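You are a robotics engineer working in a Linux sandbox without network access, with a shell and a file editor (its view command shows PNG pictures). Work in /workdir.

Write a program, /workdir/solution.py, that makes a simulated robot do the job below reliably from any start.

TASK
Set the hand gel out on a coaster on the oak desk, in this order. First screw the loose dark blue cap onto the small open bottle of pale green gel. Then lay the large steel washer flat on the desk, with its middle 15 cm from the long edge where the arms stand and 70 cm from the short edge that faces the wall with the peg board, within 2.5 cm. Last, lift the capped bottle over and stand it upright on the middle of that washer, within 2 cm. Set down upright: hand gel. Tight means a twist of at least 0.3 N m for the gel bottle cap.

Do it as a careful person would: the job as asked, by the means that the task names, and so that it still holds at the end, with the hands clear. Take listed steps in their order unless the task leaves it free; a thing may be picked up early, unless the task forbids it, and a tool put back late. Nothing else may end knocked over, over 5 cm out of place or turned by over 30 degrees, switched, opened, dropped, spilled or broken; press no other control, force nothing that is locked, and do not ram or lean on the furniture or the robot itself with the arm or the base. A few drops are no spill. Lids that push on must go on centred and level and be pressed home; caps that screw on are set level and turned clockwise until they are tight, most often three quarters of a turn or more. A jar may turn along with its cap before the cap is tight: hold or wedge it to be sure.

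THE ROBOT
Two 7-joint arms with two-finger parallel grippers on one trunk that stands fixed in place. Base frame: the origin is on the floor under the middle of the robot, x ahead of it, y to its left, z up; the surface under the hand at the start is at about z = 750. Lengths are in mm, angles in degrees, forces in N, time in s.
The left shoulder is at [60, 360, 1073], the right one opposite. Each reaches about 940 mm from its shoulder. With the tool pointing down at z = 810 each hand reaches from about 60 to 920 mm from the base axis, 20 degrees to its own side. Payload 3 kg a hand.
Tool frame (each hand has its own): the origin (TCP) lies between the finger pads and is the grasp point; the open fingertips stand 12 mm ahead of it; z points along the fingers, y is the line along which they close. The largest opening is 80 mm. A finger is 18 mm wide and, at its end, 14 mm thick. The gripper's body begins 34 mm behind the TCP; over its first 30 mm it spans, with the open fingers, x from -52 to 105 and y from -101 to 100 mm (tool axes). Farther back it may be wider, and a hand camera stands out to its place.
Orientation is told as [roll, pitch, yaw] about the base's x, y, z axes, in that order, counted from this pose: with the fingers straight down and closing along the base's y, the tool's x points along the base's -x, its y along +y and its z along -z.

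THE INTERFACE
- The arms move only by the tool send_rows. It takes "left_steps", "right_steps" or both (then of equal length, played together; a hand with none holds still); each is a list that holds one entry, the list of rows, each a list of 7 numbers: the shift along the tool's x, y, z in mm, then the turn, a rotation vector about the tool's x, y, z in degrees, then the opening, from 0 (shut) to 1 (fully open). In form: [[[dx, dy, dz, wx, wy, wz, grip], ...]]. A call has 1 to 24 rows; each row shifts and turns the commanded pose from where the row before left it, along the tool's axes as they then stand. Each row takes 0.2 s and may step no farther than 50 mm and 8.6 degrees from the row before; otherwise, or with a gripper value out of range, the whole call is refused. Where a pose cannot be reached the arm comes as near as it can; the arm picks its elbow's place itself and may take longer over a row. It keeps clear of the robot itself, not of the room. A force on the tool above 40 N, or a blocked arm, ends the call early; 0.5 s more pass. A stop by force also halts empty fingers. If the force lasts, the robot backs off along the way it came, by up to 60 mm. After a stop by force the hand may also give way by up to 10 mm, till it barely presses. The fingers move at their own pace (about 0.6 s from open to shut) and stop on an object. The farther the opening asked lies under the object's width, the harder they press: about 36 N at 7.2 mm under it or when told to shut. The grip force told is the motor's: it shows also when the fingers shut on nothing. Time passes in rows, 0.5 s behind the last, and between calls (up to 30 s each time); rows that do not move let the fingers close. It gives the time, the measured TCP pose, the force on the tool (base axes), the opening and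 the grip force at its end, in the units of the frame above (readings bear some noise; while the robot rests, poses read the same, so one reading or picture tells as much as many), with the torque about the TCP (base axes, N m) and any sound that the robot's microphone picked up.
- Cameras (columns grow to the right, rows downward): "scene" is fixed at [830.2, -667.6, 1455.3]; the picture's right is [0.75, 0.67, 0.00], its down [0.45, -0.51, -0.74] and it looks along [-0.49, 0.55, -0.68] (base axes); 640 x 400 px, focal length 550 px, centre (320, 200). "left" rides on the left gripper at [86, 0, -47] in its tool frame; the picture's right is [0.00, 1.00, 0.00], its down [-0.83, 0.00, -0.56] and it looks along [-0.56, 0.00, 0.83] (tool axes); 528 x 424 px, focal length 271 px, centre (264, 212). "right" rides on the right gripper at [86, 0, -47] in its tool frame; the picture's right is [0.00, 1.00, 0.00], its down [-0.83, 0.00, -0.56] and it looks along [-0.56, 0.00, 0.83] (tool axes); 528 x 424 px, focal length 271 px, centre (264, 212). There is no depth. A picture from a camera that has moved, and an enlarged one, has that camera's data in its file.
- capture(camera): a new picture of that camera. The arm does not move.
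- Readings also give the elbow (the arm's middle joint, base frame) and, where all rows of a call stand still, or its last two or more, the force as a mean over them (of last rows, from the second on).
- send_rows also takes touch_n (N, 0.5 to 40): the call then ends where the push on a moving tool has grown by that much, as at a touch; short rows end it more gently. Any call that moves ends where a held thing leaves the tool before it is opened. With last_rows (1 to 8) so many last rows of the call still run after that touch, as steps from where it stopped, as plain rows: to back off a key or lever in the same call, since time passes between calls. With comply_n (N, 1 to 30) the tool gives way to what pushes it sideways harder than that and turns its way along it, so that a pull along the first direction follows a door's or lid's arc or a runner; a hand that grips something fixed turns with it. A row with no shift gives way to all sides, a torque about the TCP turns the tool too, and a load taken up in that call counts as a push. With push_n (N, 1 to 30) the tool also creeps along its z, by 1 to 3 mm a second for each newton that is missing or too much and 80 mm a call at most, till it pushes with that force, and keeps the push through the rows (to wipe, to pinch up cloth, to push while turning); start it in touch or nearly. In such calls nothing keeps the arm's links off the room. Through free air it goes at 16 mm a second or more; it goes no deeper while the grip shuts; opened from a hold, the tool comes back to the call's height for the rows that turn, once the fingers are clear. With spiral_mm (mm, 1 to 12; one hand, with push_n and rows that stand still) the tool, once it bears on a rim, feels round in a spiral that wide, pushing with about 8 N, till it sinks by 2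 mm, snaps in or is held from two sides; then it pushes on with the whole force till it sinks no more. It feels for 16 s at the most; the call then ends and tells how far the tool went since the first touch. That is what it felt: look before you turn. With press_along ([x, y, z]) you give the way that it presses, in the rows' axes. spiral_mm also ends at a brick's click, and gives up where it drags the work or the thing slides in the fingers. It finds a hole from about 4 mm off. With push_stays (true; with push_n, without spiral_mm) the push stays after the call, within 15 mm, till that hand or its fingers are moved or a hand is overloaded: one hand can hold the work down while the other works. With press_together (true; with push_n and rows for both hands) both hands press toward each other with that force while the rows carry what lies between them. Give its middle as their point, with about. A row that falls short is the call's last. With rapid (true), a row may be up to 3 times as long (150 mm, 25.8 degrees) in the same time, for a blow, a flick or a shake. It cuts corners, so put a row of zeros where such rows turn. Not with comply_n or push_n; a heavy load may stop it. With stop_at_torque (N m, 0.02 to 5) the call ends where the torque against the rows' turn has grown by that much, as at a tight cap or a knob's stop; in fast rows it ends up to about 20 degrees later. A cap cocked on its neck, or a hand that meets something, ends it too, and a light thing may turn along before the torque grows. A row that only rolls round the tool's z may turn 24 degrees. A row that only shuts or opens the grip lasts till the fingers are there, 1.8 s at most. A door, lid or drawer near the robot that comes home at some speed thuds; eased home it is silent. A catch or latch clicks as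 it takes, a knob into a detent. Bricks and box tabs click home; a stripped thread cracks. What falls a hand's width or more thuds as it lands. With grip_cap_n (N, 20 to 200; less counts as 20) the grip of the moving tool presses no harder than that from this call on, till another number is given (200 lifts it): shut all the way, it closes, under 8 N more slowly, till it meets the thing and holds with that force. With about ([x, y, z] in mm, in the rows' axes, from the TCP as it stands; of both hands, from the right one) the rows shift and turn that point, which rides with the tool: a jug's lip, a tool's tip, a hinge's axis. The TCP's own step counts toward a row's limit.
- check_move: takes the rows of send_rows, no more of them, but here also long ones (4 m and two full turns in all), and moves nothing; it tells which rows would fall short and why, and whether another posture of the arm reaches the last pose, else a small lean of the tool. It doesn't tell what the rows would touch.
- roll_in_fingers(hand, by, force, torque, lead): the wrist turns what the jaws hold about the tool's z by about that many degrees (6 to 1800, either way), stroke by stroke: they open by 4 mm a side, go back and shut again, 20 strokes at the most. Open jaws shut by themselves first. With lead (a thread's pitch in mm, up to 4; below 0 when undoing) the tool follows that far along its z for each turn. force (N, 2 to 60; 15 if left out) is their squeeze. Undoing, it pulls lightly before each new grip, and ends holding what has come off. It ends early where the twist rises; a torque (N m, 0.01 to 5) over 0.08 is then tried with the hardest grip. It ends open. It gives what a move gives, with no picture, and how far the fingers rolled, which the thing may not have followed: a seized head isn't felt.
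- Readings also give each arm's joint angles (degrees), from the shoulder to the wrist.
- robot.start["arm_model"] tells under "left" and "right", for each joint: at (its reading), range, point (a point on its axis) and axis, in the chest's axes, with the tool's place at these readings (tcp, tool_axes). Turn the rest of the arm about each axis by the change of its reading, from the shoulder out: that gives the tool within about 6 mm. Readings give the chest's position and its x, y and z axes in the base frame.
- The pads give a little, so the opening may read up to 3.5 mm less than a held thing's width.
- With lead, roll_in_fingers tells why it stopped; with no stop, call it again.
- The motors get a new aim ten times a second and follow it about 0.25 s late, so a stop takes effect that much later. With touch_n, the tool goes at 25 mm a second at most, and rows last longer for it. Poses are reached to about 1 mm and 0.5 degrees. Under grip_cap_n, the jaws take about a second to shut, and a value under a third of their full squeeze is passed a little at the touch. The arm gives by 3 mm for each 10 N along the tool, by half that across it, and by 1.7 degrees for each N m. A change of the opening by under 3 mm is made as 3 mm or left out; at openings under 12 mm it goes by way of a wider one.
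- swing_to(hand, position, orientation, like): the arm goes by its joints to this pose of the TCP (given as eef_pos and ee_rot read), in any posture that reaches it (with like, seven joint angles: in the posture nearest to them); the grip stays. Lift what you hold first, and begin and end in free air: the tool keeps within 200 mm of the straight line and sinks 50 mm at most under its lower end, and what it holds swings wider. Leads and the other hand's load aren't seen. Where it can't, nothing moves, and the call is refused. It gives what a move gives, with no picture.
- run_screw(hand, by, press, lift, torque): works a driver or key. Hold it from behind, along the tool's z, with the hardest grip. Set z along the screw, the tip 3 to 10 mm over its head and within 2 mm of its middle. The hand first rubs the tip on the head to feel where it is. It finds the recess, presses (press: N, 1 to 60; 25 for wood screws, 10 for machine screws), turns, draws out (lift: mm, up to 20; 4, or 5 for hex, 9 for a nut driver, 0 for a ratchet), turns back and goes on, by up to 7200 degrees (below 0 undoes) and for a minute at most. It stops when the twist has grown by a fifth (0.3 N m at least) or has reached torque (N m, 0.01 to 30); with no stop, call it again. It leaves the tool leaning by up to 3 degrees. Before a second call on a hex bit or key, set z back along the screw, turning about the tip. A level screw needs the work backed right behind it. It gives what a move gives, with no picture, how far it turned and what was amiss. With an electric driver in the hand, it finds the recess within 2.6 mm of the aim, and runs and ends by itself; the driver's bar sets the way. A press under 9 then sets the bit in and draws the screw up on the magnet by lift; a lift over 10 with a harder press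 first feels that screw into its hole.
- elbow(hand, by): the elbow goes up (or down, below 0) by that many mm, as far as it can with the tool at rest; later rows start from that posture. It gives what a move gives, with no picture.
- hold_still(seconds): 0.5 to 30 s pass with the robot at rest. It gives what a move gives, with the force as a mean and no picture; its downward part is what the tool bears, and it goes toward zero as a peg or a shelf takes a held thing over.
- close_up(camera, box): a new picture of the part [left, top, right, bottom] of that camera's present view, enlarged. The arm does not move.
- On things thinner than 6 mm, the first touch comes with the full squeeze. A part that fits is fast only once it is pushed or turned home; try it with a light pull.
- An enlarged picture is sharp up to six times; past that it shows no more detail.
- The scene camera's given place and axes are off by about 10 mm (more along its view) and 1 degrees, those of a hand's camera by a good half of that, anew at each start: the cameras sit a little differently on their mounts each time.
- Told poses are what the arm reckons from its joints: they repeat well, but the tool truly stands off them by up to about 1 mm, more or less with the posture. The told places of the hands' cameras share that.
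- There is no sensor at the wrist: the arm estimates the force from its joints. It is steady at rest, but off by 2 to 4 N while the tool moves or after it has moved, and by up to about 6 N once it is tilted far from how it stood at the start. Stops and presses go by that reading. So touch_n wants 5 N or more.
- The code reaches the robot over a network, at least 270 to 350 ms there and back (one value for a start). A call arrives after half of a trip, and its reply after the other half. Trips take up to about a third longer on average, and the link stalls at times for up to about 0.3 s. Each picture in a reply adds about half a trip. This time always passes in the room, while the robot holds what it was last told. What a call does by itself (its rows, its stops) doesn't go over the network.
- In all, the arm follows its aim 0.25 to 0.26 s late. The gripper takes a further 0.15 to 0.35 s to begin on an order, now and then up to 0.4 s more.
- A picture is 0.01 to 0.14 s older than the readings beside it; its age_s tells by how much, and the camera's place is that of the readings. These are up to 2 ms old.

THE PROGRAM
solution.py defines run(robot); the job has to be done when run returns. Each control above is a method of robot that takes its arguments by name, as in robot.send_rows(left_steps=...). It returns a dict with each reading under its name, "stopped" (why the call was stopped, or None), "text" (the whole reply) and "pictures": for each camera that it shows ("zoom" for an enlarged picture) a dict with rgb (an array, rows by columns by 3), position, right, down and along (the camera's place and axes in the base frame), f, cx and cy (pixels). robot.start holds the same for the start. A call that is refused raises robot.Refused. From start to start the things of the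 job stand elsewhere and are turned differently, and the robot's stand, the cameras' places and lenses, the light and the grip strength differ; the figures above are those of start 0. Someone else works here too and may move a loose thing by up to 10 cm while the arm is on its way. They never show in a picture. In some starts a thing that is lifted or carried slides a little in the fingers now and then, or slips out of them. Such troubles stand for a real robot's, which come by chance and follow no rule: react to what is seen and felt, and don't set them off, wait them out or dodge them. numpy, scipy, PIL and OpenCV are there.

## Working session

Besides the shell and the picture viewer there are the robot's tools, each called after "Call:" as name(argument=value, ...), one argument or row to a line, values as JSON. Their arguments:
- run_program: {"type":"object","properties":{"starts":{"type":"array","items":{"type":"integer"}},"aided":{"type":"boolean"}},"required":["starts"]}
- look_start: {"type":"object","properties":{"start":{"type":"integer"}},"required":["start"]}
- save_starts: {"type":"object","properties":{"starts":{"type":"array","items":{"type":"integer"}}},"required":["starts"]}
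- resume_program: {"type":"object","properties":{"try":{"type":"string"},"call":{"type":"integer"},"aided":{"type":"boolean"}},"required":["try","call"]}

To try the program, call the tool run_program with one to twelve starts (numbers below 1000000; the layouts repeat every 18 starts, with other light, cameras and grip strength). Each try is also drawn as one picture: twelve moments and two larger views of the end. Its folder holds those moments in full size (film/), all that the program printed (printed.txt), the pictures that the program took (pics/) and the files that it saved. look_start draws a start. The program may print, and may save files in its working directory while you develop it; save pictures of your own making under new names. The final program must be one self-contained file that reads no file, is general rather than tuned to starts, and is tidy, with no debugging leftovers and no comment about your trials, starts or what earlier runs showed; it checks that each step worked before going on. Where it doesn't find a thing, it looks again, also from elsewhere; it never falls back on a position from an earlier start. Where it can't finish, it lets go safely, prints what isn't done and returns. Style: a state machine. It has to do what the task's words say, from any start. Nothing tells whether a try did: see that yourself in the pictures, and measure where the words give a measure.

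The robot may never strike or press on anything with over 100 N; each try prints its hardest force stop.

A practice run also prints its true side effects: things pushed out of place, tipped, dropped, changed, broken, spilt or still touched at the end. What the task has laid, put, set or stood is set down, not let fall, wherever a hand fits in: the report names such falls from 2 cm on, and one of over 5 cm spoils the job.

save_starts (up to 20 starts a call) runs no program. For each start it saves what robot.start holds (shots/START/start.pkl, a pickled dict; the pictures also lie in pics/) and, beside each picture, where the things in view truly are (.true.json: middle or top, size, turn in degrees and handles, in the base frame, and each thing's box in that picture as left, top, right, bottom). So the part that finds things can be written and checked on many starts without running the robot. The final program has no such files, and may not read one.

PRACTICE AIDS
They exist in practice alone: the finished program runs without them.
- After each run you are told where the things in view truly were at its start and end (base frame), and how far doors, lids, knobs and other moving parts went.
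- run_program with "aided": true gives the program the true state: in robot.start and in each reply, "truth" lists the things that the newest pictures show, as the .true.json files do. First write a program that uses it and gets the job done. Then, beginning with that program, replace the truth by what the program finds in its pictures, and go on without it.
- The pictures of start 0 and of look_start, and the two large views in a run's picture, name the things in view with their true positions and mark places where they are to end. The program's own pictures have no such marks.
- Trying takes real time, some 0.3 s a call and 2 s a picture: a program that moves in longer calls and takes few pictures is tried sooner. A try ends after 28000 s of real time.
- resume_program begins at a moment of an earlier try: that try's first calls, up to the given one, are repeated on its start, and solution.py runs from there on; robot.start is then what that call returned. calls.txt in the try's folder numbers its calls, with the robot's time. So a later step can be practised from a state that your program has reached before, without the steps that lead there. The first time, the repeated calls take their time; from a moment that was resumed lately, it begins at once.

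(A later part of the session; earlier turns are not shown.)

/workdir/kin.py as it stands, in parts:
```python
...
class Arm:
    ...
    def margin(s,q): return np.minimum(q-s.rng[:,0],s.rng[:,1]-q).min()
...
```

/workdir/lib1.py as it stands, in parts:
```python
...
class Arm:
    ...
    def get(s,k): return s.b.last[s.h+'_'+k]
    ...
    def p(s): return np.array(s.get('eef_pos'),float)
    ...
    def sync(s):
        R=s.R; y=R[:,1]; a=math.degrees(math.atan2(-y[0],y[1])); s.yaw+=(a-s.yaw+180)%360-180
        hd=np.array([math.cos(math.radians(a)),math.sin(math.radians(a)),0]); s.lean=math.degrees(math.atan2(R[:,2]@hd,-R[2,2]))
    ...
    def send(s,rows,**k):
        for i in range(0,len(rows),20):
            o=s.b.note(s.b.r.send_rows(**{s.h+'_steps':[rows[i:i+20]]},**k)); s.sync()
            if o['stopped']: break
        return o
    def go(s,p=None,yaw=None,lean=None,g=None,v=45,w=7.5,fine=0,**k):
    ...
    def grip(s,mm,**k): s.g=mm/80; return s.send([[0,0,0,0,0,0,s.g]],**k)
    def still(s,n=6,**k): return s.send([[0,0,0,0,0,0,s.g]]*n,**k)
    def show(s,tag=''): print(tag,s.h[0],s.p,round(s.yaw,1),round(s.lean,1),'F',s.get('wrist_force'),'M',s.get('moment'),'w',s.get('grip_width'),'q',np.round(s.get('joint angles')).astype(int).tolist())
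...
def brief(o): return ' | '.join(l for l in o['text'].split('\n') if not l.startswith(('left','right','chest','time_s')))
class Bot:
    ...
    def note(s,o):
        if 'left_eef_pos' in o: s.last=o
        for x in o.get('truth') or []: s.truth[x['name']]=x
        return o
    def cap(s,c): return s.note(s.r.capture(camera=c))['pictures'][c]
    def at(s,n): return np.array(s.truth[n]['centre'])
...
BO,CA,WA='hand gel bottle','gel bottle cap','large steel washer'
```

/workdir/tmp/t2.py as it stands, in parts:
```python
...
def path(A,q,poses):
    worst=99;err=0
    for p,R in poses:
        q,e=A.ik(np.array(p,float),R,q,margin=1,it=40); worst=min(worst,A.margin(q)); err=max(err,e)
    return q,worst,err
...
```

View /workdir/tmp/m.png

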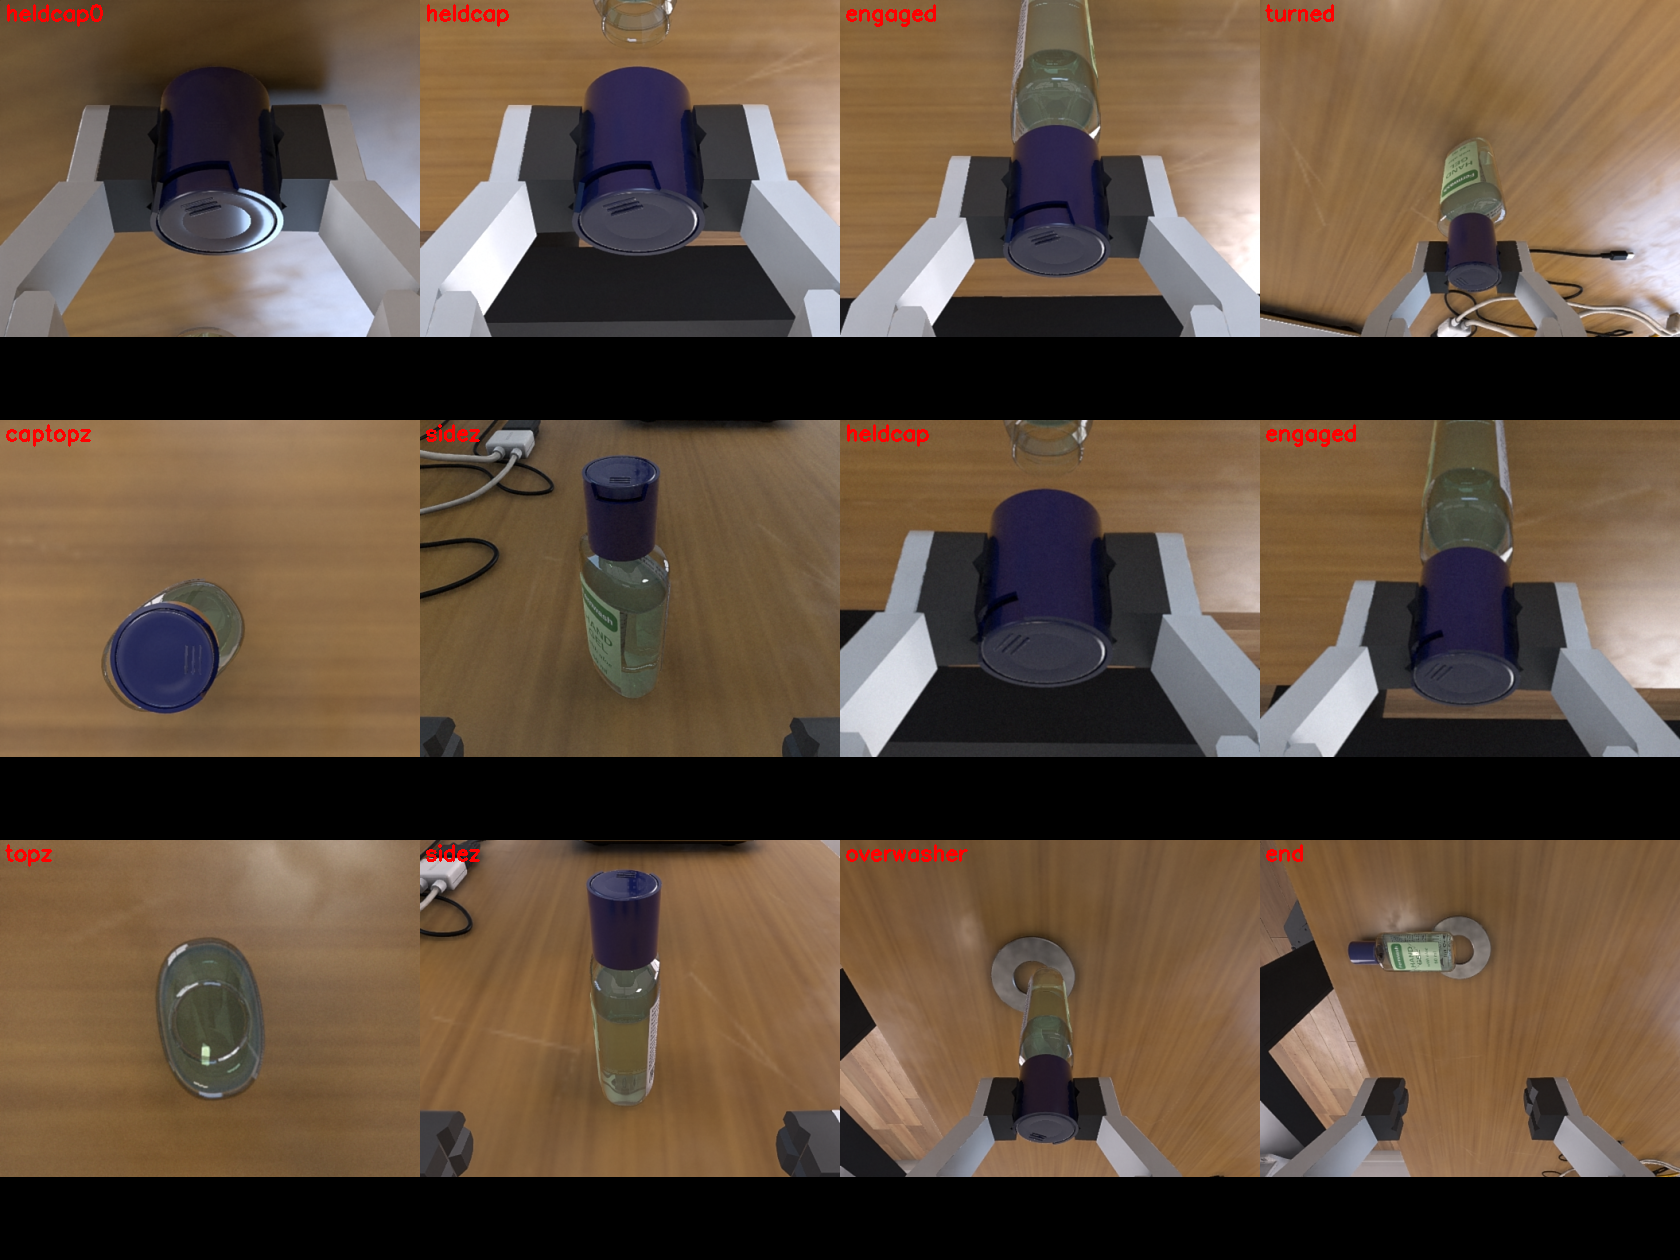

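```bash
cd /workdir; cp solution.py tmp/collect2.py; cat > solution.py <<'E'
import sys
sys.path.insert(0,'/workdir')
from lib1 import *
def run(robot):
    b=Bot(robot); T=b.R; T.g=0
    def pr(t): print(t,T.p,'F',T.get('wrist_force'),'w',T.get('grip_width'),T.get('grasp_force'),'B',b.at(BO),b.truth[BO]['tilt'],b.truth[BO]['yaw'],'C',b.truth[CA]['yaw'])
    T.sync(); pr('start')
    robot.close_up(camera='right',box=[180,250,350,424])
    for w in (24,27,30,34,40):
        T.grip(w); pr(w)
        if w in (27,40): robot.close_up(camera='right',box=[160,250,370,424])
    T.still(4); pr('still')
    T.send([[0,0,-1,0,0,0,T.g]]); pr('up1')
    T.send([[0,0,-1,0,0,0,T.g]]); pr('up1')
    T.send([[0,0,-3,0,0,0,T.g]]); pr('up3')
E
```

```text
(no output)
```

Call:
resume_program(
  try="016_start10",
  call=72,
  aided=true,
)

```text
start 10: the program ran to its end; ended at 143 s after 12 calls; force stops 0; side effects: none; picture: runs/017_start10/film.png
truly, at the start (base frame, mm): hand gel bottle middle [447.0, -278.0, 794.0], turned -109.0 degrees; large steel washer middle [788.0, -35.0, 752.0], turned 156.0 degrees; oak desk top top [475.0, 200.0, 750.0], turned -90.0 degrees; blue press top middle [500.0, -100.0, 774.0], turned to 0.0 degrees (shut 0.0, open 20.0); rechargeable battery middle [637.0, 429.0, 778.0], turned 95.0 degrees; gel bottle cap middle [500.0, -100.0, 760.0], turned -90.0 degrees; rechargeable battery middle [673.0, 429.0, 778.0], turned -16.0 degrees; rechargeable battery middle [637.0, 465.0, 778.0], turned 58.0 degrees; rechargeable battery middle [673.0, 465.0, 778.0], turned -53.0 degrees; battery rack middle [655.0, 465.0, 761.0], turned -90.0 degrees; rechargeable battery middle [637.0, 501.0, 778.0], turned 21.0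 degrees; test button middle [760.0, 435.0, 786.0], slid to -0.0 (shut 0.0, open 2.0); video adapter middle [752.0, -435.0, 759.0], turned 0.0 degrees; rechargeable battery middle [673.0, 501.0, 778.0], turned -90.0 degrees; parts scale middle [530.0, -605.0, 759.0], turned -90.0 degrees
truly, at the end (base frame, mm): hand gel bottle middle [624.0, -160.0, 794.0], turned -11.0 degrees; large steel washer middle [788.0, -35.0, 752.0], turned 156.0 degrees; oak desk top top [475.0, 200.0, 750.0], turned -90.0 degrees; blue press top middle [624.0, -160.0, 852.0], turned to 0.0 degrees (shut 0.0, open 20.0); gel bottle cap middle [624.0, -160.0, 838.0], turned -148.0 degrees; small usb plug middle [828.0, -183.0, 753.0], turned -58.0 degrees; audio lead middle [846.0, -303.0, 759.0]; adapter lead middle [867.0, -320.0, 769.0]; video adapter middle [752.0, -435.0, 759.0], turned 0.0 degrees; power lead middle [832.0, -406.0, 754.0]; usb lead middle [842.0, -416.0, 752.0]; monitor lead plug middle [752.0, -490.0, 758.0], turned 0.0 degrees; rechargeable battery middle [637.0, 465.0, 778.0], turned 58.0 degrees; rechargeable battery middle [637.0, 501.0, 778.0], turned 21.0 degrees; rechargeable battery middle [637.0, 429.0, 778.0], turned 95.0 degrees; rechargeable battery middle [673.0, 465.0, 778.0], turned -53.0 degrees
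truly, parts that move: blue press top turns from 0 (shut) to 20 (open) degrees: 0 at the start, 0 to 0 on the way, 0 at the end; test button slides from 0 (shut) to 2 (open) mm: -0 at the start, -0 to -0 on the way, -0 at the end; parts scale tare button slides from 0 (shut) to 2 (open) mm: -0 at the start, -0 to -0 on the way, -0 at the end; front thumb screw turns from 0 (shut) to 720 (open) degrees: 0 at the start, 0 to 0 on the way, 0 at the end; back thumb screw turns from 0 (shut) to 720 (open) degrees: 0 at the start, 0 to 0 on the way, 0 at the end
start [ 620.1 -159.9  844.9] F [-1.2, -2.7, 6.8] w 22.4 37.8 B [ 620. -160.  794.] 0 -11.0 C -147.0
24 [ 620.4 -160.   844.9] F [-0.6, -1.8, 0.0] w 24.3 0.4 B [ 623. -160.  795.] 2 -11.0 C -147.0
27 [ 620.4 -160.   845. ] F [-0.5, -1.7, -0.2] w 27.5 0.3 B [ 623. -160.  795.] 1 -11.0 C -147.0
30 [ 620.5 -160.   845. ] F [-0.5, -1.6, -0.1] w 30.6 0.3 B [ 624. -160.  795.] 0 -11.0 C -148.0
34 [ 620.4 -160.   845. ] F [-0.5, -1.5, -0.1] w 34.6 0.1 B [ 624. -160.  794.] 0 -11.0 C -148.0
40 [ 620.4 -160.   845. ] F [-0.6, -1.6, -0.2] w 40.5 0.0 B [ 624. -160.  794.] 0 -11.0 C -148.0
still [ 620.5 -160.   845. ] F [-0.6, -1.7, -0.2] w 40.5 0.1 B [ 624. -160.  794.] 0 -11.0 C -148.0
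up1 [ 618.6 -159.8  842.4] F [-2.0, -2.1, 0.0] w 40.5 0.2 B [ 624. -160.  794.] 0 -11.0 C -148.0
up1 [ 618.8 -159.6  843.5] F [-1.6, -2.2, 0.0] w 40.5 0.0 B [ 624. -160.  794.] 0 -11.0 C -148.0
up3 [ 619.  -159.7  846.5] F [-2.4, -2.8, 0.3] w 40.5 0.1 B [ 624. -160.  794.] 0 -11.0 C -148.0
```

```bash
cd /workdir; cat > solution.py <<'E'
import sys
sys.path.insert(0,'/workdir')
from lib1 import *
def run(robot):
    b=Bot(robot); T=b.R; T.g=0; T.yaw=180; T.sync(); S=T.p
    def pr(t): print(t,T.p,'F',T.get('wrist_force'),'Mz',T.get('moment')[2],'w',T.get('grip_width'),'B',b.at(BO),b.truth[BO]['tilt'],b.truth[BO]['yaw'],'C',b.truth[CA]['yaw'])
    pr('start'); print(brief(robot.start))
    for k in range(4):
        if k: T.go(T.p-[0,0,4],v=1.5,touch_n=5); pr('touch')
        y=T.yaw
        T.send([[0,0,1,0,0,0,0]]*2+[[0,0,0,0,0,0,0]]); pr('load')
        n=18; lead=(0.1 if k<2 else 0)
        b.note(robot.send_rows(right_steps=[[[0,0,lead,0,0,12,0]]*n])); T.yaw=y-12*n; T.sync(); pr('turned')
        T.send([[0,0,-1,0,0,0,0]]*2+[[0,0,0,0,0,0,0]]); pr('unload')
        T.grip(27); pr('27'); T.grip(40); pr('40')
        T.go([*b.at(BO)[:2],846],180,0,fine=1); T.grip(0); pr('regrip')
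E
```

```text
(no output)
```

Call:
resume_program(
  try="016_start10",
  call=70,
  aided=true,
)

```text
start 10: the program ran to its end; ended at 210 s after 39 calls; force stops 0; side effects: gel bottle/cap is still touched; picture: runs/018_start10/film.png
truly, at the start (base frame, mm): hand gel bottle middle [447.0, -278.0, 794.0], turned -109.0 degrees; large steel washer middle [788.0, -35.0, 752.0], turned 156.0 degrees; oak desk top top [475.0, 200.0, 750.0], turned -90.0 degrees; blue press top middle [500.0, -100.0, 774.0], turned to 0.0 degrees (shut 0.0, open 20.0); rechargeable battery middle [637.0, 429.0, 778.0], turned 95.0 degrees; gel bottle cap middle [500.0, -100.0, 760.0], turned -90.0 degrees; rechargeable battery middle [673.0, 429.0, 778.0], turned -16.0 degrees; rechargeable battery middle [637.0, 465.0, 778.0], turned 58.0 degrees; rechargeable battery middle [673.0, 465.0, 778.0], turned -53.0 degrees; battery rack middle [655.0, 465.0, 761.0], turned -90.0 degrees; rechargeable battery middle [637.0, 501.0, 778.0], turned 21.0 degrees; test button middle [760.0, 435.0, 786.0], slid to -0.0 (shut 0.0, open 2.0); video adapter middle [752.0, -435.0, 759.0], turned 0.0 degrees; rechargeable battery middle [673.0, 501.0, 778.0], turned -90.0 degrees; parts scale middle [530.0, -605.0, 759.0], turned -90.0 degrees
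truly, at the end (base frame, mm): hand gel bottle middle [620.0, -160.0, 794.0], turned -80.0 degrees; large steel washer middle [788.0, -35.0, 752.0], turned 156.0 degrees; oak desk top top [475.0, 200.0, 750.0], turned -90.0 degrees; blue press top middle [620.0, -160.0, 850.0], turned to 0.0 degrees (shut 0.0, open 20.0); gel bottle cap middle [620.0, -160.0, 836.0], turned -27.0 degrees; small usb plug middle [828.0, -183.0, 753.0], turned -58.0 degrees; audio lead middle [846.0, -303.0, 759.0]; adapter lead middle [867.0, -320.0, 769.0]; video adapter middle [752.0, -435.0, 759.0], turned 0.0 degrees; power lead middle [832.0, -406.0, 754.0]; usb lead middle [842.0, -416.0, 752.0]; rechargeable battery middle [637.0, 465.0, 778.0], turned 58.0 degrees; rechargeable battery middle [637.0, 501.0, 778.0], turned 21.0 degrees; rechargeable battery middle [637.0, 429.0, 778.0], turned 95.0 degrees; rechargeable battery middle [673.0, 465.0, 778.0], turned -53.0 degrees; rechargeable battery middle [673.0, 501.0, 778.0], turned -90.0 degrees
truly, parts that move: blue press top turns from 0 (shut) to 20 (open) degrees: 0 at the start, 0 to 0 on the way, 0 at the end; test button slides from 0 (shut) to 2 (open) mm: -0 at the start, -0 to -0 on the way, -0 at the end; parts scale tare button slides from 0 (shut) to 2 (open) mm: -0 at the start, -0 to -0 on the way, -0 at the end; front thumb screw turns from 0 (shut) to 720 (open) degrees: 0 at the start, 0 to 0 on the way, 0 at the end; back thumb screw turns from 0 (shut) to 720 (open) degrees: 0 at the start, 0 to 0 on the way, 0 at the end
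0.8, -1.0, 1.0] Mz -0.02 w 22.4 B [ 619. -161.  795.] 0 -31.0 C -100.0
27 [ 619.4 -160.5  845.4] F [-0.8, -1.0, 0.9] Mz -0.02 w 27.4 B [ 620. -159.  794.] 0 -31.0 C -99.0
40 [ 619.4 -160.5  845.4] F [-0.9, -1.0, 1.0] Mz -0.01 w 40.3 B [ 620. -159.  794.] 0 -31.0 C -99.0
regrip [ 620.3 -159.2  845.9] F [-3.6, -1.8, 1.4] Mz 0.11 w 22.2 B [ 620. -160.  795.] 0 -31.0 C -99.0
touch [ 620.4 -159.3  845.9] F [-2.5, -1.4, 1.6] Mz 0.11 w 22.2 B [ 620. -160.  795.] 0 -31.0 C -99.0
load [ 620.7 -159.2  845.9] F [-3.4, -2.0, 5.6] Mz 0.11 w 22.2 B [ 620. -160.  794.] 0 -31.0 C -99.0
turned [ 621.  -158.6  844.4] F [-0.7, -2.2, 5.1] Mz 0.15 w 22.2 B [ 621. -159.  795.] 0 -77.0 C 45.0
unload [ 620.  -158.6  844.6] F [-1.3, -0.2, 1.4] Mz 0.14 w 22.2 B [ 621. -159.  795.] 0 -77.0 C 45.0
27 [ 620.  -158.6  844.6] F [-1.4, -0.3, 1.1] Mz 0.15 w 27.4 B [ 621. -159.  794.] 0 -77.0 C 45.0
40 [ 620.1 -158.6  844.2] F [-1.0, 0.5, 1.9] Mz 0.13 w 40.3 B [ 621. -159.  794.] 0 -77.0 C 45.0
regrip [ 621.8 -159.2  846.1] F [-0.6, 0.9, 0.3] Mz 0.04 w 22.2 B [ 621. -159.  795.] 0 -77.0 C 45.0
touch [ 622.  -158.8  846. ] F [-0.1, 1.4, 1.0] Mz 0.02 w 22.2 B [ 621. -159.  795.] 0 -77.0 C 45.0
load [ 622.2 -158.6  845.9] F [-1.0, 1.1, 5.1] Mz 0.02 w 22.2 B [ 621. -159.  794.] 0 -77.0 C 45.0
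turned [ 621.8 -158.6  845.4] F [-1.9, -0.6, 3.4] Mz -0.02 w 22.2 B [ 622. -160.  795.] 0 135.0 C -171.0
unload [ 621.7 -158.6  845.4] F [-1.3, -0.8, -0.9] Mz 0.0 w 22.2 B [ 622. -160.  795.] 0 136.0 C -171.0
27 [ 621.8 -158.6  845.4] F [-1.3, -0.7, -1.4] Mz 0.01 w 27.4 B [ 622. -160.  794.] 0 136.0 C -171.0
40 [ 621.8 -158.6  845.4] F [-1.5, -0.7, -1.5] Mz 0.01 w 40.3 B [ 622. -160.  794.] 0 136.0 C -171.0
regrip [ 621.4 -160.1  845.9] F [-1.8, -2.2, 1.4] Mz 0.06 w 22.4 B [ 622. -160.  795.] 0 136.0 C -171.0
touch [ 621.6 -159.7  845.9] F [-1.5, -2.0, 1.1] Mz 0.03 w 22.4 B [ 622. -160.  795.] 0 136.0 C -171.0
load [ 621.8 -159.6  845.8] F [-2.7, -2.3, 5.4] Mz 0.03 w 22.4 B [ 622. -160.  794.] 0 136.0 C -171.0
turned [ 622.6 -160.2  845.7] F [-0.4, -1.0, 5.2] Mz 0.12 w 22.2 B [ 622. -160.  794.] 0 -81.0 C -28.0
unload [ 621.2 -159.9  846. ] F [-0.4, 0.0, 0.4] Mz 0.09 w 22.2 B [ 621. -160.  795.] 0 -81.0 C -27.0
27 [ 621.3 -160.   846. ] F [1.4, -0.1, -0.2] Mz 0.07 w 27.4 B [ 620. -160.  794.] 0 -80.0 C -27.0
40 [ 621.5 -160.1  846. ] F [0.9, 0.0, 0.2] Mz 0.09 w 40.3 B [ 620. -160.  794.] 0 -80.0 C -27.0
regrip [ 620.5 -159.5  846.7] F [-0.5, -1.9, 2.8] Mz 0.21 w 22.2 B [ 620. -160.  794.] 0 -80.0 C -27.0
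```

```bash
cd /workdir
cat > solution.py <<'E'
import sys
sys.path.insert(0,'/workdir')
from lib1 import *
def run(robot):
    b=Bot(robot); H=b.L; H.g=0; H.yaw=-90; H.sync(); b.cap('left'); W=b.at(WA)[:2]
    def st(): return b.truth[BO]['tilt']
    def regrip():
        H.grip(0); H.send([[0,0,-3,0,0,0,0]]*4)
    for u,v in [(10,0),(0,0),(4,0),(7,0),(13,0),(16,0),(18,0),(0,8),(0,13),(0,17),(8,8),(12,12),(-10,0),(-14,0),(-17,0)]:
        off=b.at(BO)[:2]-H.p[:2]
        P=W+[u,v]-off
        H.go([*P,858],-90,0,v=10,fine=2); H.go([*P,840],-90,0,v=1.5,touch_n=5); z=H.p[2]; f=H.get('wrist_force')[2]
        H.send([[0,0,-0.5,0,0,0,0]])
        H.grip(26); H.grip(30); H.still(3); t1=st(); H.grip(44); H.still(3); t2=st(); pos=b.at(BO)[:2]-W; P=H.p; res=[]
        if t2<2:
            s=-1 if u>=0 else 1
            for d in (3,5,7,9,11):
                c=b.at(CA)[0]
                H.go([c+s*(10.7+d),P[1],P[2]],-90,0,v=3); ta=st(); H.go([c+s*3,P[1],P[2]],-90,0,v=2); H.still(4); res.append((ta,st()))
                if st()>2: break
        print((u,v),'z',z,f,'pos',pos,'tilt',t1,t2,res)
        if st()>30: break
        H.go([b.at(BO)[0],b.at(CA)[1],849],-90,0,v=3); regrip()
E
```

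```text
(no output)
```

Call:
resume_program(
  try="016_start9",
  call=168,
  aided=true,
)

```text
start 9: the program ran to its end; ended at 629 s after 185 calls; force stops 0; side effects: gel bottle tipped; picture: runs/019_start9/film.png
truly, at the start (base frame, mm): hand gel bottle middle [480.0, -286.0, 794.0], turned 9.0 degrees; large steel washer middle [782.0, -85.0, 752.0], turned 18.0 degrees; oak desk top top [525.0, 200.0, 750.0], turned -90.0 degrees; blue press top middle [550.0, -100.0, 774.0], turned to 0.0 degrees (shut 0.0, open 20.0); gel bottle cap middle [550.0, -100.0, 760.0], turned -90.0 degrees; video adapter middle [802.0, -436.0, 759.0], turned 0.0 degrees; rechargeable battery middle [687.0, 429.0, 778.0], turned 95.0 degrees; rechargeable battery middle [723.0, 429.0, 778.0], turned -16.0 degrees; monitor lead plug middle [802.0, -491.0, 758.0], turned 0.0 degrees; parts scale middle [580.0, -605.0, 759.0], turned -90.0 degrees; test button middle [810.0, 435.0, 786.0], slid to -0.0 (shut 0.0, open 2.0); rechargeable battery middle [687.0, 465.0, 778.0], turned 58.0 degrees; front thumb screw middle [789.0, -510.0, 758.0], turned to 0.0 degrees (shut 0.0, open 720.0); rechargeable battery middle [723.0, 465.0, 778.0], turned -53.0 degrees; battery tester lid middle [861.0, 435.0, 806.0], turned to -0.0 degrees (shut 0.0, open 125.0); small usb plug middle [878.0, -183.0, 753.0], turned -58.0 degrees
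truly, at the end (base frame, mm): hand gel bottle middle [548.0, 197.0, 769.0], turned -33.0 degrees; large steel washer middle [540.0, 249.0, 752.0], turned 18.0 degrees; oak desk top top [525.0, 200.0, 750.0], turned -90.0 degrees; gel bottle cap middle [547.0, 156.0, 763.0], turned 7.0 degrees; blue press top middle [547.0, 142.0, 762.0], turned to 0.0 degrees (shut 0.0, open 20.0); battery tester lid middle [861.0, 435.0, 806.0], turned to -0.0 degrees (shut 0.0, open 125.0); parts scale middle [580.0, -605.0, 759.0], turned -90.0 degrees; parts scale tare button middle [494.0, -660.0, 769.0], slid to -0.0 (shut 0.0, open 2.0); battery charger lid middle [852.0, 565.0, 807.0], turned to -0.0 degrees (shut 0.0, open 125.0); battery charger middle [848.0, 565.0, 779.0], turned -90.0 degrees
truly, parts that move: blue press top turns from 0 (shut) to 20 (open) degrees: 0 at the start, 0 to 0 on the way, 0 at the end; test button slides from 0 (shut) to 2 (open) mm: -0 at the start, -0 to -0 on the way, -0 at the end; front thumb screw turns from 0 (shut) to 720 (open) degrees: 0 at the start, 0 to 0 on the way, 0 at the end; battery tester lid turns from 0 (shut) to 125 (open) degrees: -0 at the start, -0 to -0 on the way, -0 at the end; back thumb screw turns from 0 (shut) to 720 (open) degrees: 0 at the start, 0 to 0 on the way, 0 at the end; battery charger lid turns from 0 (shut) to 125 (open) degrees: -0 at the start, -0 to -0 on the way, -0 at the end; parts scale tare button slides from 0 (shut) to 2 (open) mm: -0 at the start, -0 to -0 on the way, -0 at the end
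(10, 0) z 850.2 2.0 pos [11.  0.] tilt 0 0 [(2, 0), (3, 0), (5, 0), (6, 0), (15, 8)]
(0, 0) z 849.0 -0.2 pos [-3.  0.] tilt 6 10 []
(4, 0) z 849.7 2.5 pos [8. 1.] tilt 2 0 [(2, 0), (3, 0), (5, 0), (9, 7)]
(7, 0) z 849.2 1.0 pos [10.  0.] tilt 1 0 [(2, 0), (4, 0), (5, 0), (7, 8)]
(13, 0) z 849.5 0.8 pos [16.  0.] tilt 1 0 [(2, 0), (3, 0), (4, 0), (6, 0), (7, 0)]
(16, 0) z 848.5 0.0 pos [17. -1.] tilt 0 0 [(2, 0), (3, 0), (4, 0), (6, 0), (8, 0)]
(18, 0) z 848.8 1.7 pos [19.  0.] tilt 0 0 [(2, 0), (4, 0), (5, 0), (6, 0), (8, 0)]
(0, 8) z 849.0 0.8 pos [  8. -52.] tilt 98 98 []
```

```bash
cd /workdir
cat > tmp/data.py <<'E'
import pickle,glob,numpy as np,cv2
BO,CA,WA='hand gel bottle','gel bottle cap','large steel washer'
def load(pat='runs/01[56]_start*'):
    out=[]
    for d in sorted(glob.glob('/workdir/'+pat)):
        try: S=pickle.load(open(d+'/shots.pkl','rb'))
        except Exception: continue
        for s in S: s['start']=int(d.split('start')[-1]); out.append(s)
    return out
def sheet(ims,name,cols,w=None):
    o=[]
    for im in ims:
        if im.dtype!=np.uint8: im=np.clip(im*255,0,255).astype(np.uint8)
        if im.ndim==2: im=np.dstack([im]*3)
        if w: im=cv2.resize(im,(w,int(im.shape[0]*w/im.shape[1])),interpolation=cv2.INTER_AREA)
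        o.append(im)
    H=max(i.shape[0] for i in o);W=max(i.shape[1] for i in o); rows=-(-len(o)//cols)
    big=np.zeros((rows*H,cols*W,3),np.uint8)
    for k,im in enumerate(o): big[k//cols*H:k//cols*H+im.shape[0],k%cols*W:k%cols*W+im.shape[1]]=im
    cv2.imwrite('/workdir/tmp/'+name+'.png',big[:,:,::-1])
E
python3 - <<'E'
import sys; sys.path.insert(0,'tmp')
from data import *
D=load()
ims=[]
for s in D:
    if s['tag']=='topz' and abs(s['R'][0,0]+.94)<.1 and not any(k==s['start'] for k,_ in ims):
        ims.append((s['start'],s['pic']['rgb'][60:364,110:418]))
ims2=[s['pic']['rgb'][60:364,110:418] for s in D if s['tag']=='captopz']
ims3=[s['pic']['rgb'][60:364,110:418] for s in D if s['tag']=='capz']
sheet([i for _,i in ims]+ims2+[ims2[0]*0]+ims3,'m',8,w=250)
for s in D:
    if s['tag']=='survey' and s['p'][1]>-100 :
        im=s['pic']['rgb'].astype(float); w=np.median(im[160:280,150:380].reshape(-1,3),0); f=np.median(im[395:415,10:50].reshape(-1,3),0)
        print(s['start'],s['hand'][0],w,f,np.log(w/w[1]).round(2)[[0,2]],np.log(f/f[1]).round(2)[[0,2]])
E
```

```text
0 r [162. 121.  80.] [229. 226. 231.] [ 0.29 -0.41] [0.01 0.02]
0 l [145. 107.  70.] [143. 108.  74.] [ 0.3  -0.42] [ 0.28 -0.38]
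1 r [117.  95.  66.] [108. 115. 122.] [ 0.21 -0.36] [-0.06  0.06]
1 l [112.  85.  56.] [101. 103. 107.] [ 0.28 -0.42] [-0.02  0.04]
2 r [151. 121.  80.] [228. 241. 251.] [ 0.22 -0.41] [-0.06  0.04]
2 l [146. 108.  68.] [208. 207. 210.] [ 0.3  -0.46] [0.   0.01]
3 r [121.  89.  55.] [97. 94. 97.] [ 0.31 -0.48] [0.03 0.03]
3 l [113.  79.  52.] [98. 94. 98.] [ 0.36 -0.42] [0.04 0.04]
4 r [106.  85.  59.] [157. 163. 174.] [ 0.22 -0.37] [-0.04  0.07]
4 l [99. 75. 50.] [86. 88. 95.] [ 0.28 -0.41] [-0.02  0.08]
5 r [92. 72. 46.] [155. 162. 175.] [ 0.25 -0.45] [-0.04  0.08]
5 l [110.  82.  52.] [174. 175. 187.] [ 0.29 -0.46] [-0.01  0.07]
10 r [139. 108.  74.] [177. 177. 184.] [ 0.25 -0.38] [0.   0.04]
10 l [106.  85.  58.] [ 96. 101. 107.] [ 0.22 -0.38] [-0.05  0.06]
11 r [105.  84.  55.] [96. 74. 58.] [ 0.22 -0.42] [ 0.26 -0.24]
11 l [113.  91.  63.] [151. 165. 186.] [ 0.22 -0.37] [-0.09  0.12]
12 r [116.  92.  62.] [158. 165. 177.] [ 0.23 -0.39] [-0.04  0.07]
12 l [128. 102.  68.] [175. 185. 196.] [ 0.23 -0.41] [-0.06  0.06]
13 r [144. 114.  71.] [113. 116. 110.] [ 0.23 -0.47] [-0.03 -0.05]
13 l [154. 117.  80.] [178. 177. 186.] [ 0.27 -0.38] [0.01 0.05]
6 r [118.  98.  73.] [107.  83.  68.] [ 0.19 -0.29] [ 0.25 -0.2 ]
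6 l [106.  89.  66.] [149. 164. 185.] [ 0.17 -0.3 ] [-0.1   0.12]
7 r [132. 101.  70.] [145.5 144.5 153. ] [ 0.27 -0.37] [0.01 0.06]
7 l [92. 72. 50.] [137. 141. 152.] [ 0.25 -0.36] [-0.03  0.08]
8 r [154. 120.  82.] [195. 198. 207.] [ 0.25 -0.38] [-0.02  0.04]
8 l [134. 110.  76.] [112. 119. 129.] [ 0.2  -0.37] [-0.06  0.08]
9 r [118.  91.  59.] [163. 165. 171.] [ 0.26 -0.43] [-0.01  0.04]
9 l [119.  87.  56.] [100.  99. 103.] [ 0.31 -0.44] [0.01 0.04]
```

View /workdir/tmp/m.png

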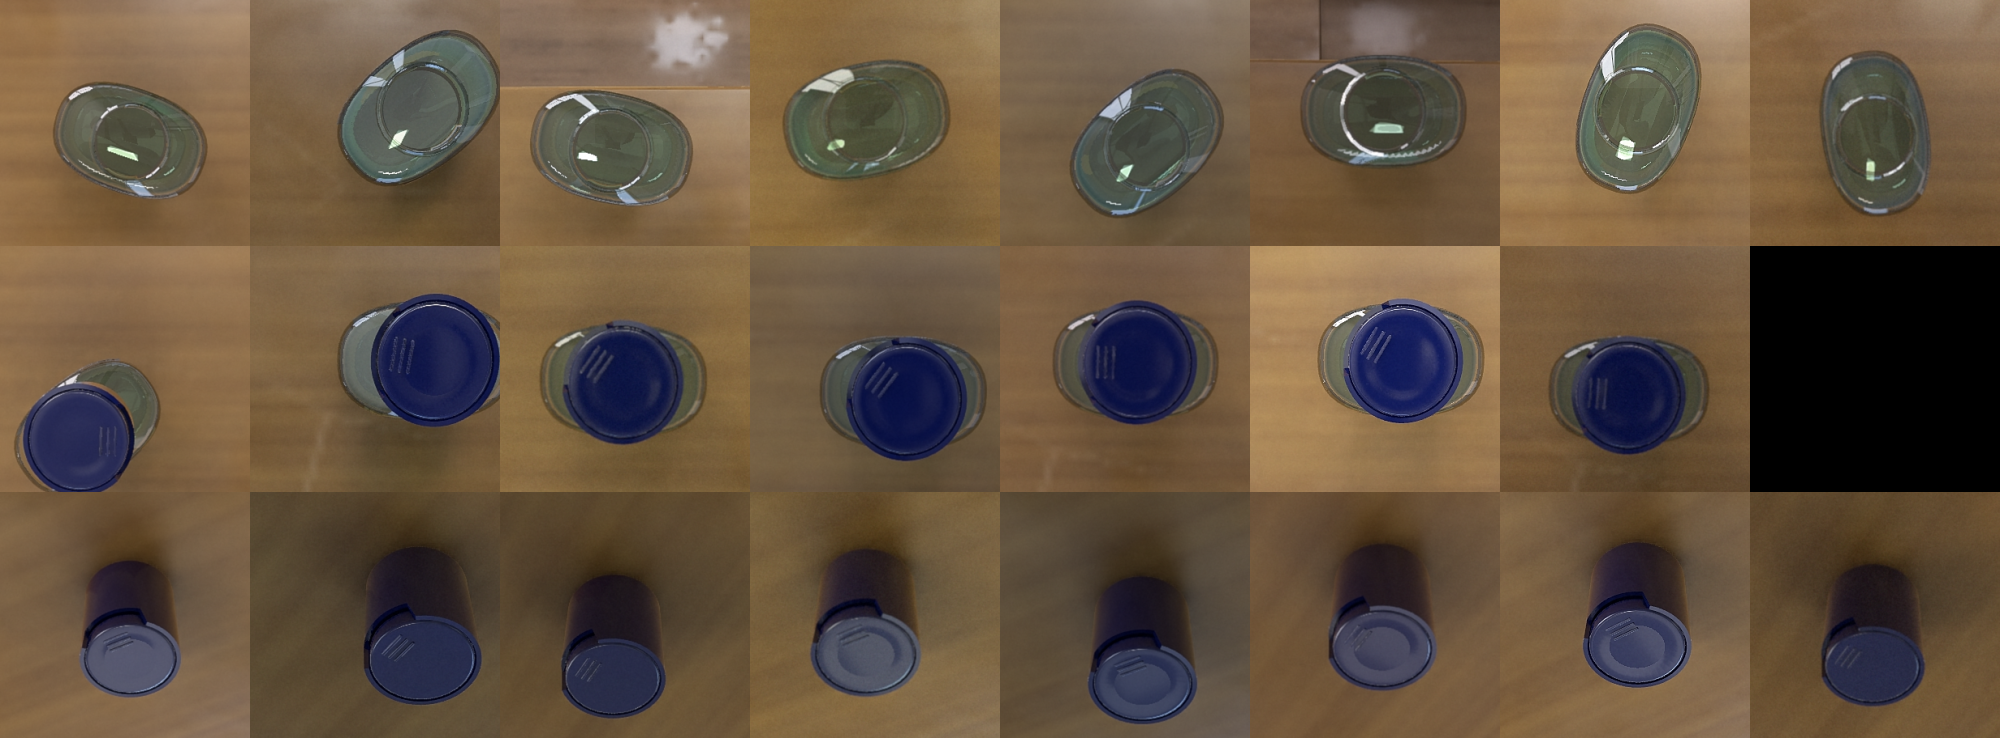

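```bash
cd /workdir; cat > tmp/f1.py <<'E'
import sys; sys.path.insert(0,'/workdir/tmp')
from data import *
D=load()
def feats(rgb,blur=1.0):
    L=np.log(cv2.GaussianBlur(rgb.astype(np.float32),(0,0),blur)+4)
    r,b=L[...,0]-L[...,1],L[...,2]-L[...,1]
    m=(r>.1)&(r<.5)&(b<-.22)&(b>-.75)
    r=r-np.median(r[m]); b=b-np.median(b[m]); l=L[...,1]-np.median(L[...,1][m])
    return b,-(r+.6*b),l
ims=[]
for s in D:
    if s['tag']=='survey' and s['hand']=='right' and s['start'] in (6,7,9,11,12,13) and ((s['p'][1]>-100)==(s['start'] in (6,7,11))):
        b,g,l=feats(s['pic']['rgb']); ims+= [s['pic']['rgb'],np.dstack([np.clip(b/0.6,0,1)*0.6,np.clip(g/.25,0,1),np.clip((b-.55)/.3,0,1)])]
sheet(ims,'m',4,w=500)
E
python3 tmp/f1.py
```

```text
(no output)
```

View /workdir/tmp/m.png

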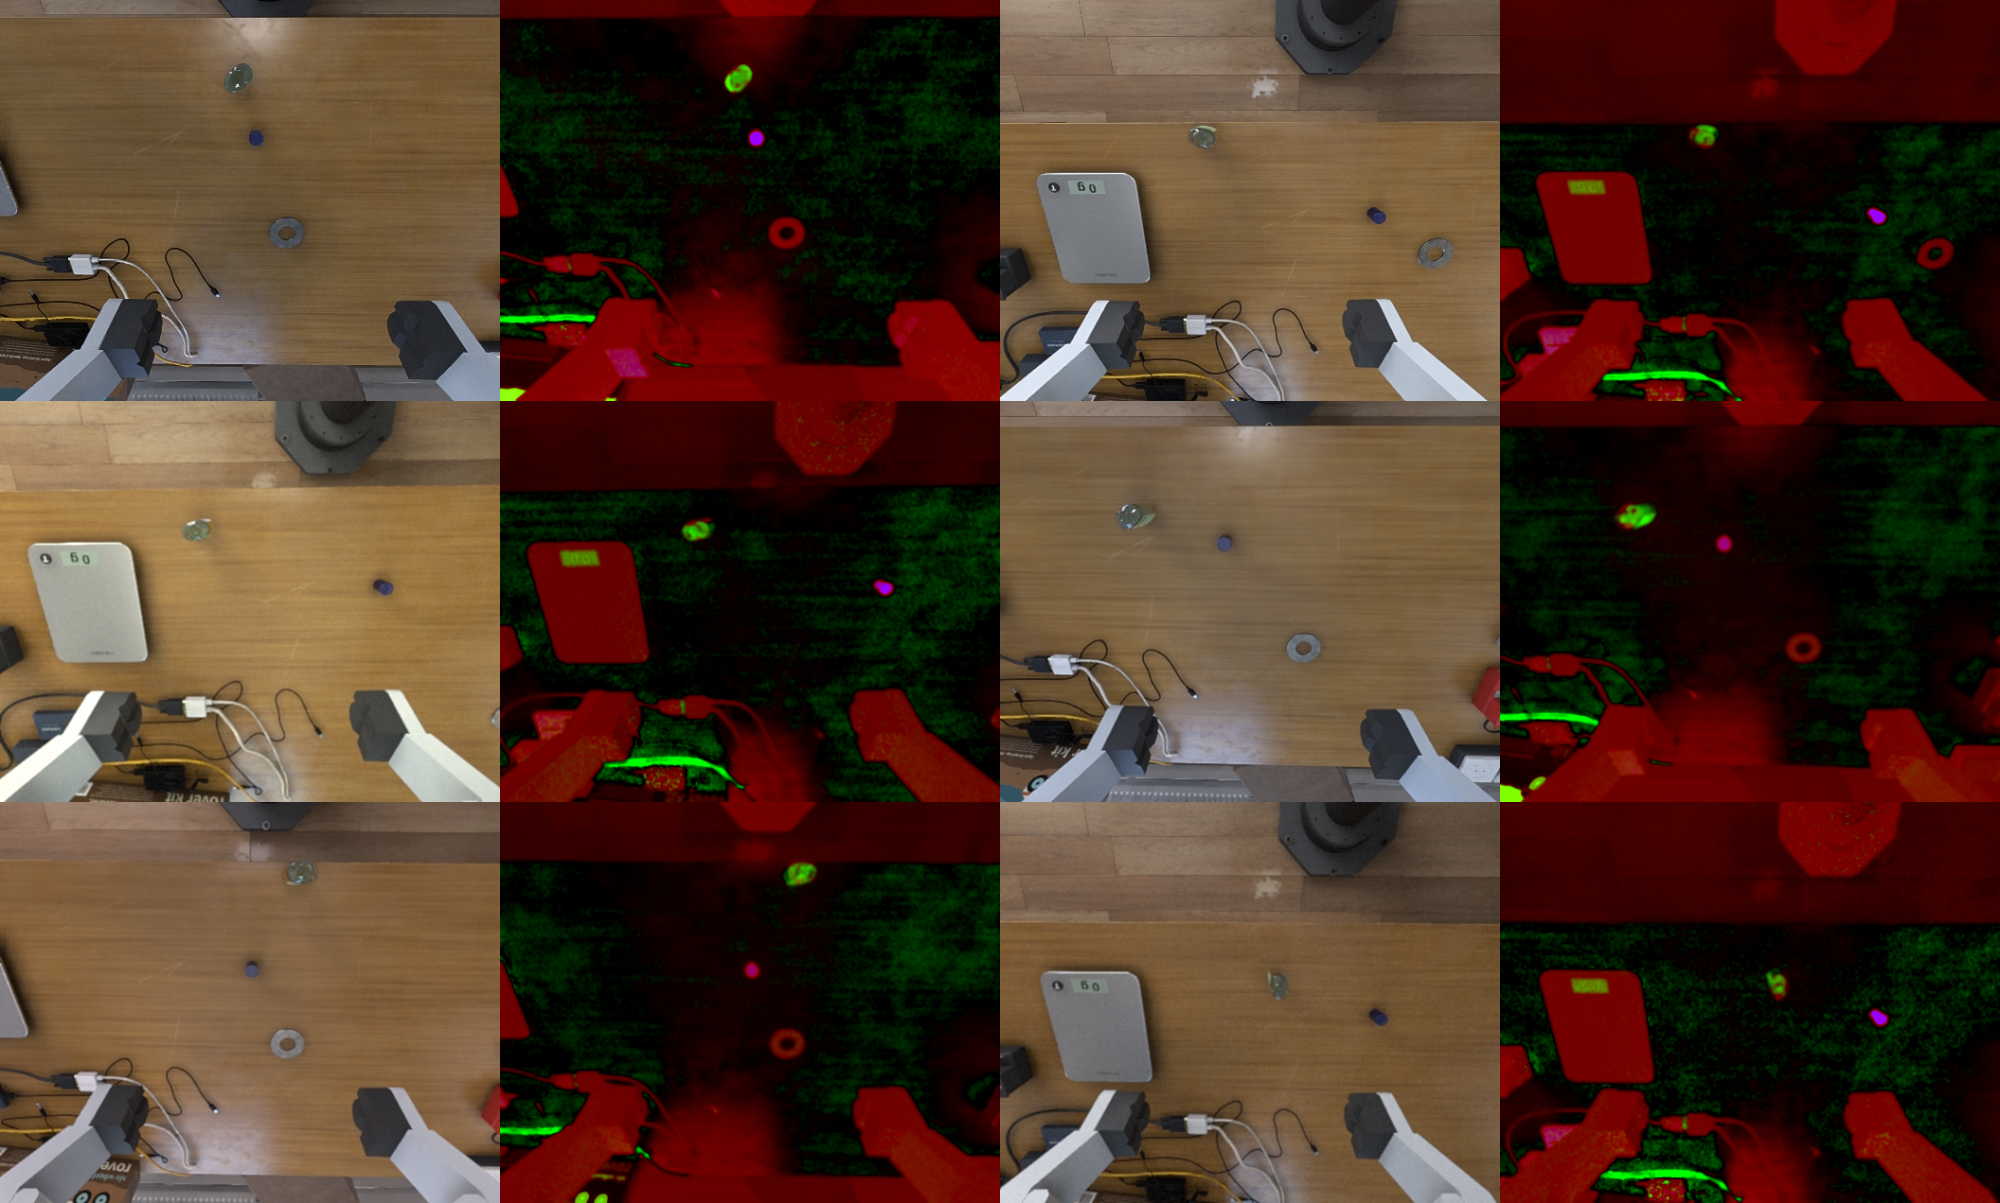

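```bash
cd /workdir; grep -n close_up runs/016_start6/calls.txt | head -12; cat > solution.py <<'E'
import sys
sys.path.insert(0,'/workdir'); sys.path.insert(0,'/workdir/tmp')
from collect2 import *
def run(robot):
    b=B2(robot); b.shots=[]; b.note=lambda o: Bot.note(b,o); T=b.R; T.g=0
    try:
        o=robot.check_move(right_steps=[[[0,0,-100,0,0,0,0]]]); print({k:v for k,v in o.items() if k!='pictures'})
        o=robot.check_move(right_steps=[[[0,0,-100,0,0,0,0],[0,900,0,0,0,0,0],[0,0,0,0,0,300,0]]]); print(o['text'])
        def state():
            b.cap('right'); C=b.at(CA); a=b.at('blue press top')-C; a/=np.linalg.norm(a); return C+3*a,a
        def pics(tag):
            C,a=state(); print(tag,C,a.round(2)); h=math.degrees(math.atan2(a[1],a[0])) if abs(a[2])<.5 else 0; h=(h+90)%180-90
            for yaw,lean,d,dn in [(h,-20,190,90),(h,0,200,50),(h+90,0,200,55),(h+180 if h<30 else h-180,0,200,50)]:
                if yaw<-100: continue
                aim(T,C,yaw,lean,d,dn); b.shot(T,tag,C,35); b.shots[-1]['cap']=(C,a)
        def put(yaw,lean,z):
            T.go([560,-300,830],yaw,lean); T.go([560,-300,z+6],v=15); T.go([560,-300,z-10],v=1.5,touch_n=5); T.show('put'); T.grip(27); T.grip(45); T.go(T.p+[0,0,120])
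        def pick(yaw,lean,C):
            T.go([C[0],C[1],890],yaw,lean,g=50); P=np.array([C[0],C[1],766.5]); T.go(P+[0,0,30]); T.go(P,v=8,fine=1); T.grip(0); T.show('pick'); T.go(P+[0,0,60],v=15)
        T.go(T.p+[0,0,50]); put(0,-58,768); pics('lying')
        C,a=state(); h=math.degrees(math.atan2(a[1],a[0]))
        h2=(h+180+100)%360-100
        pick(h2,-55,C); put(0,26,769); pics('upside')
        C,a=state(); pick(0,-55,C); put(0,26,769); pics('lying')
        C,a=state(); h=(math.degrees(math.atan2(a[1],a[0]))+100)%360-100; pick(h,-55,C); put(0,26,769); pics('upright')
    finally: pickle.dump(b.shots,open('shots.pkl','wb'))
E
```

```text
7:7 9.9 s close_up
9:9 13.9 s close_up
11:11 17.7 s close_up
13:13 21.3 s close_up
23:23 42.0 s close_up
39:39 69.9 s close_up
42:42 76.9 s close_up
45:45 80.5 s close_up
50:50 86.4 s close_up
54:54 95.6 s close_up
75:75 125.8 s close_up
98:98 178.8 s close_up
```

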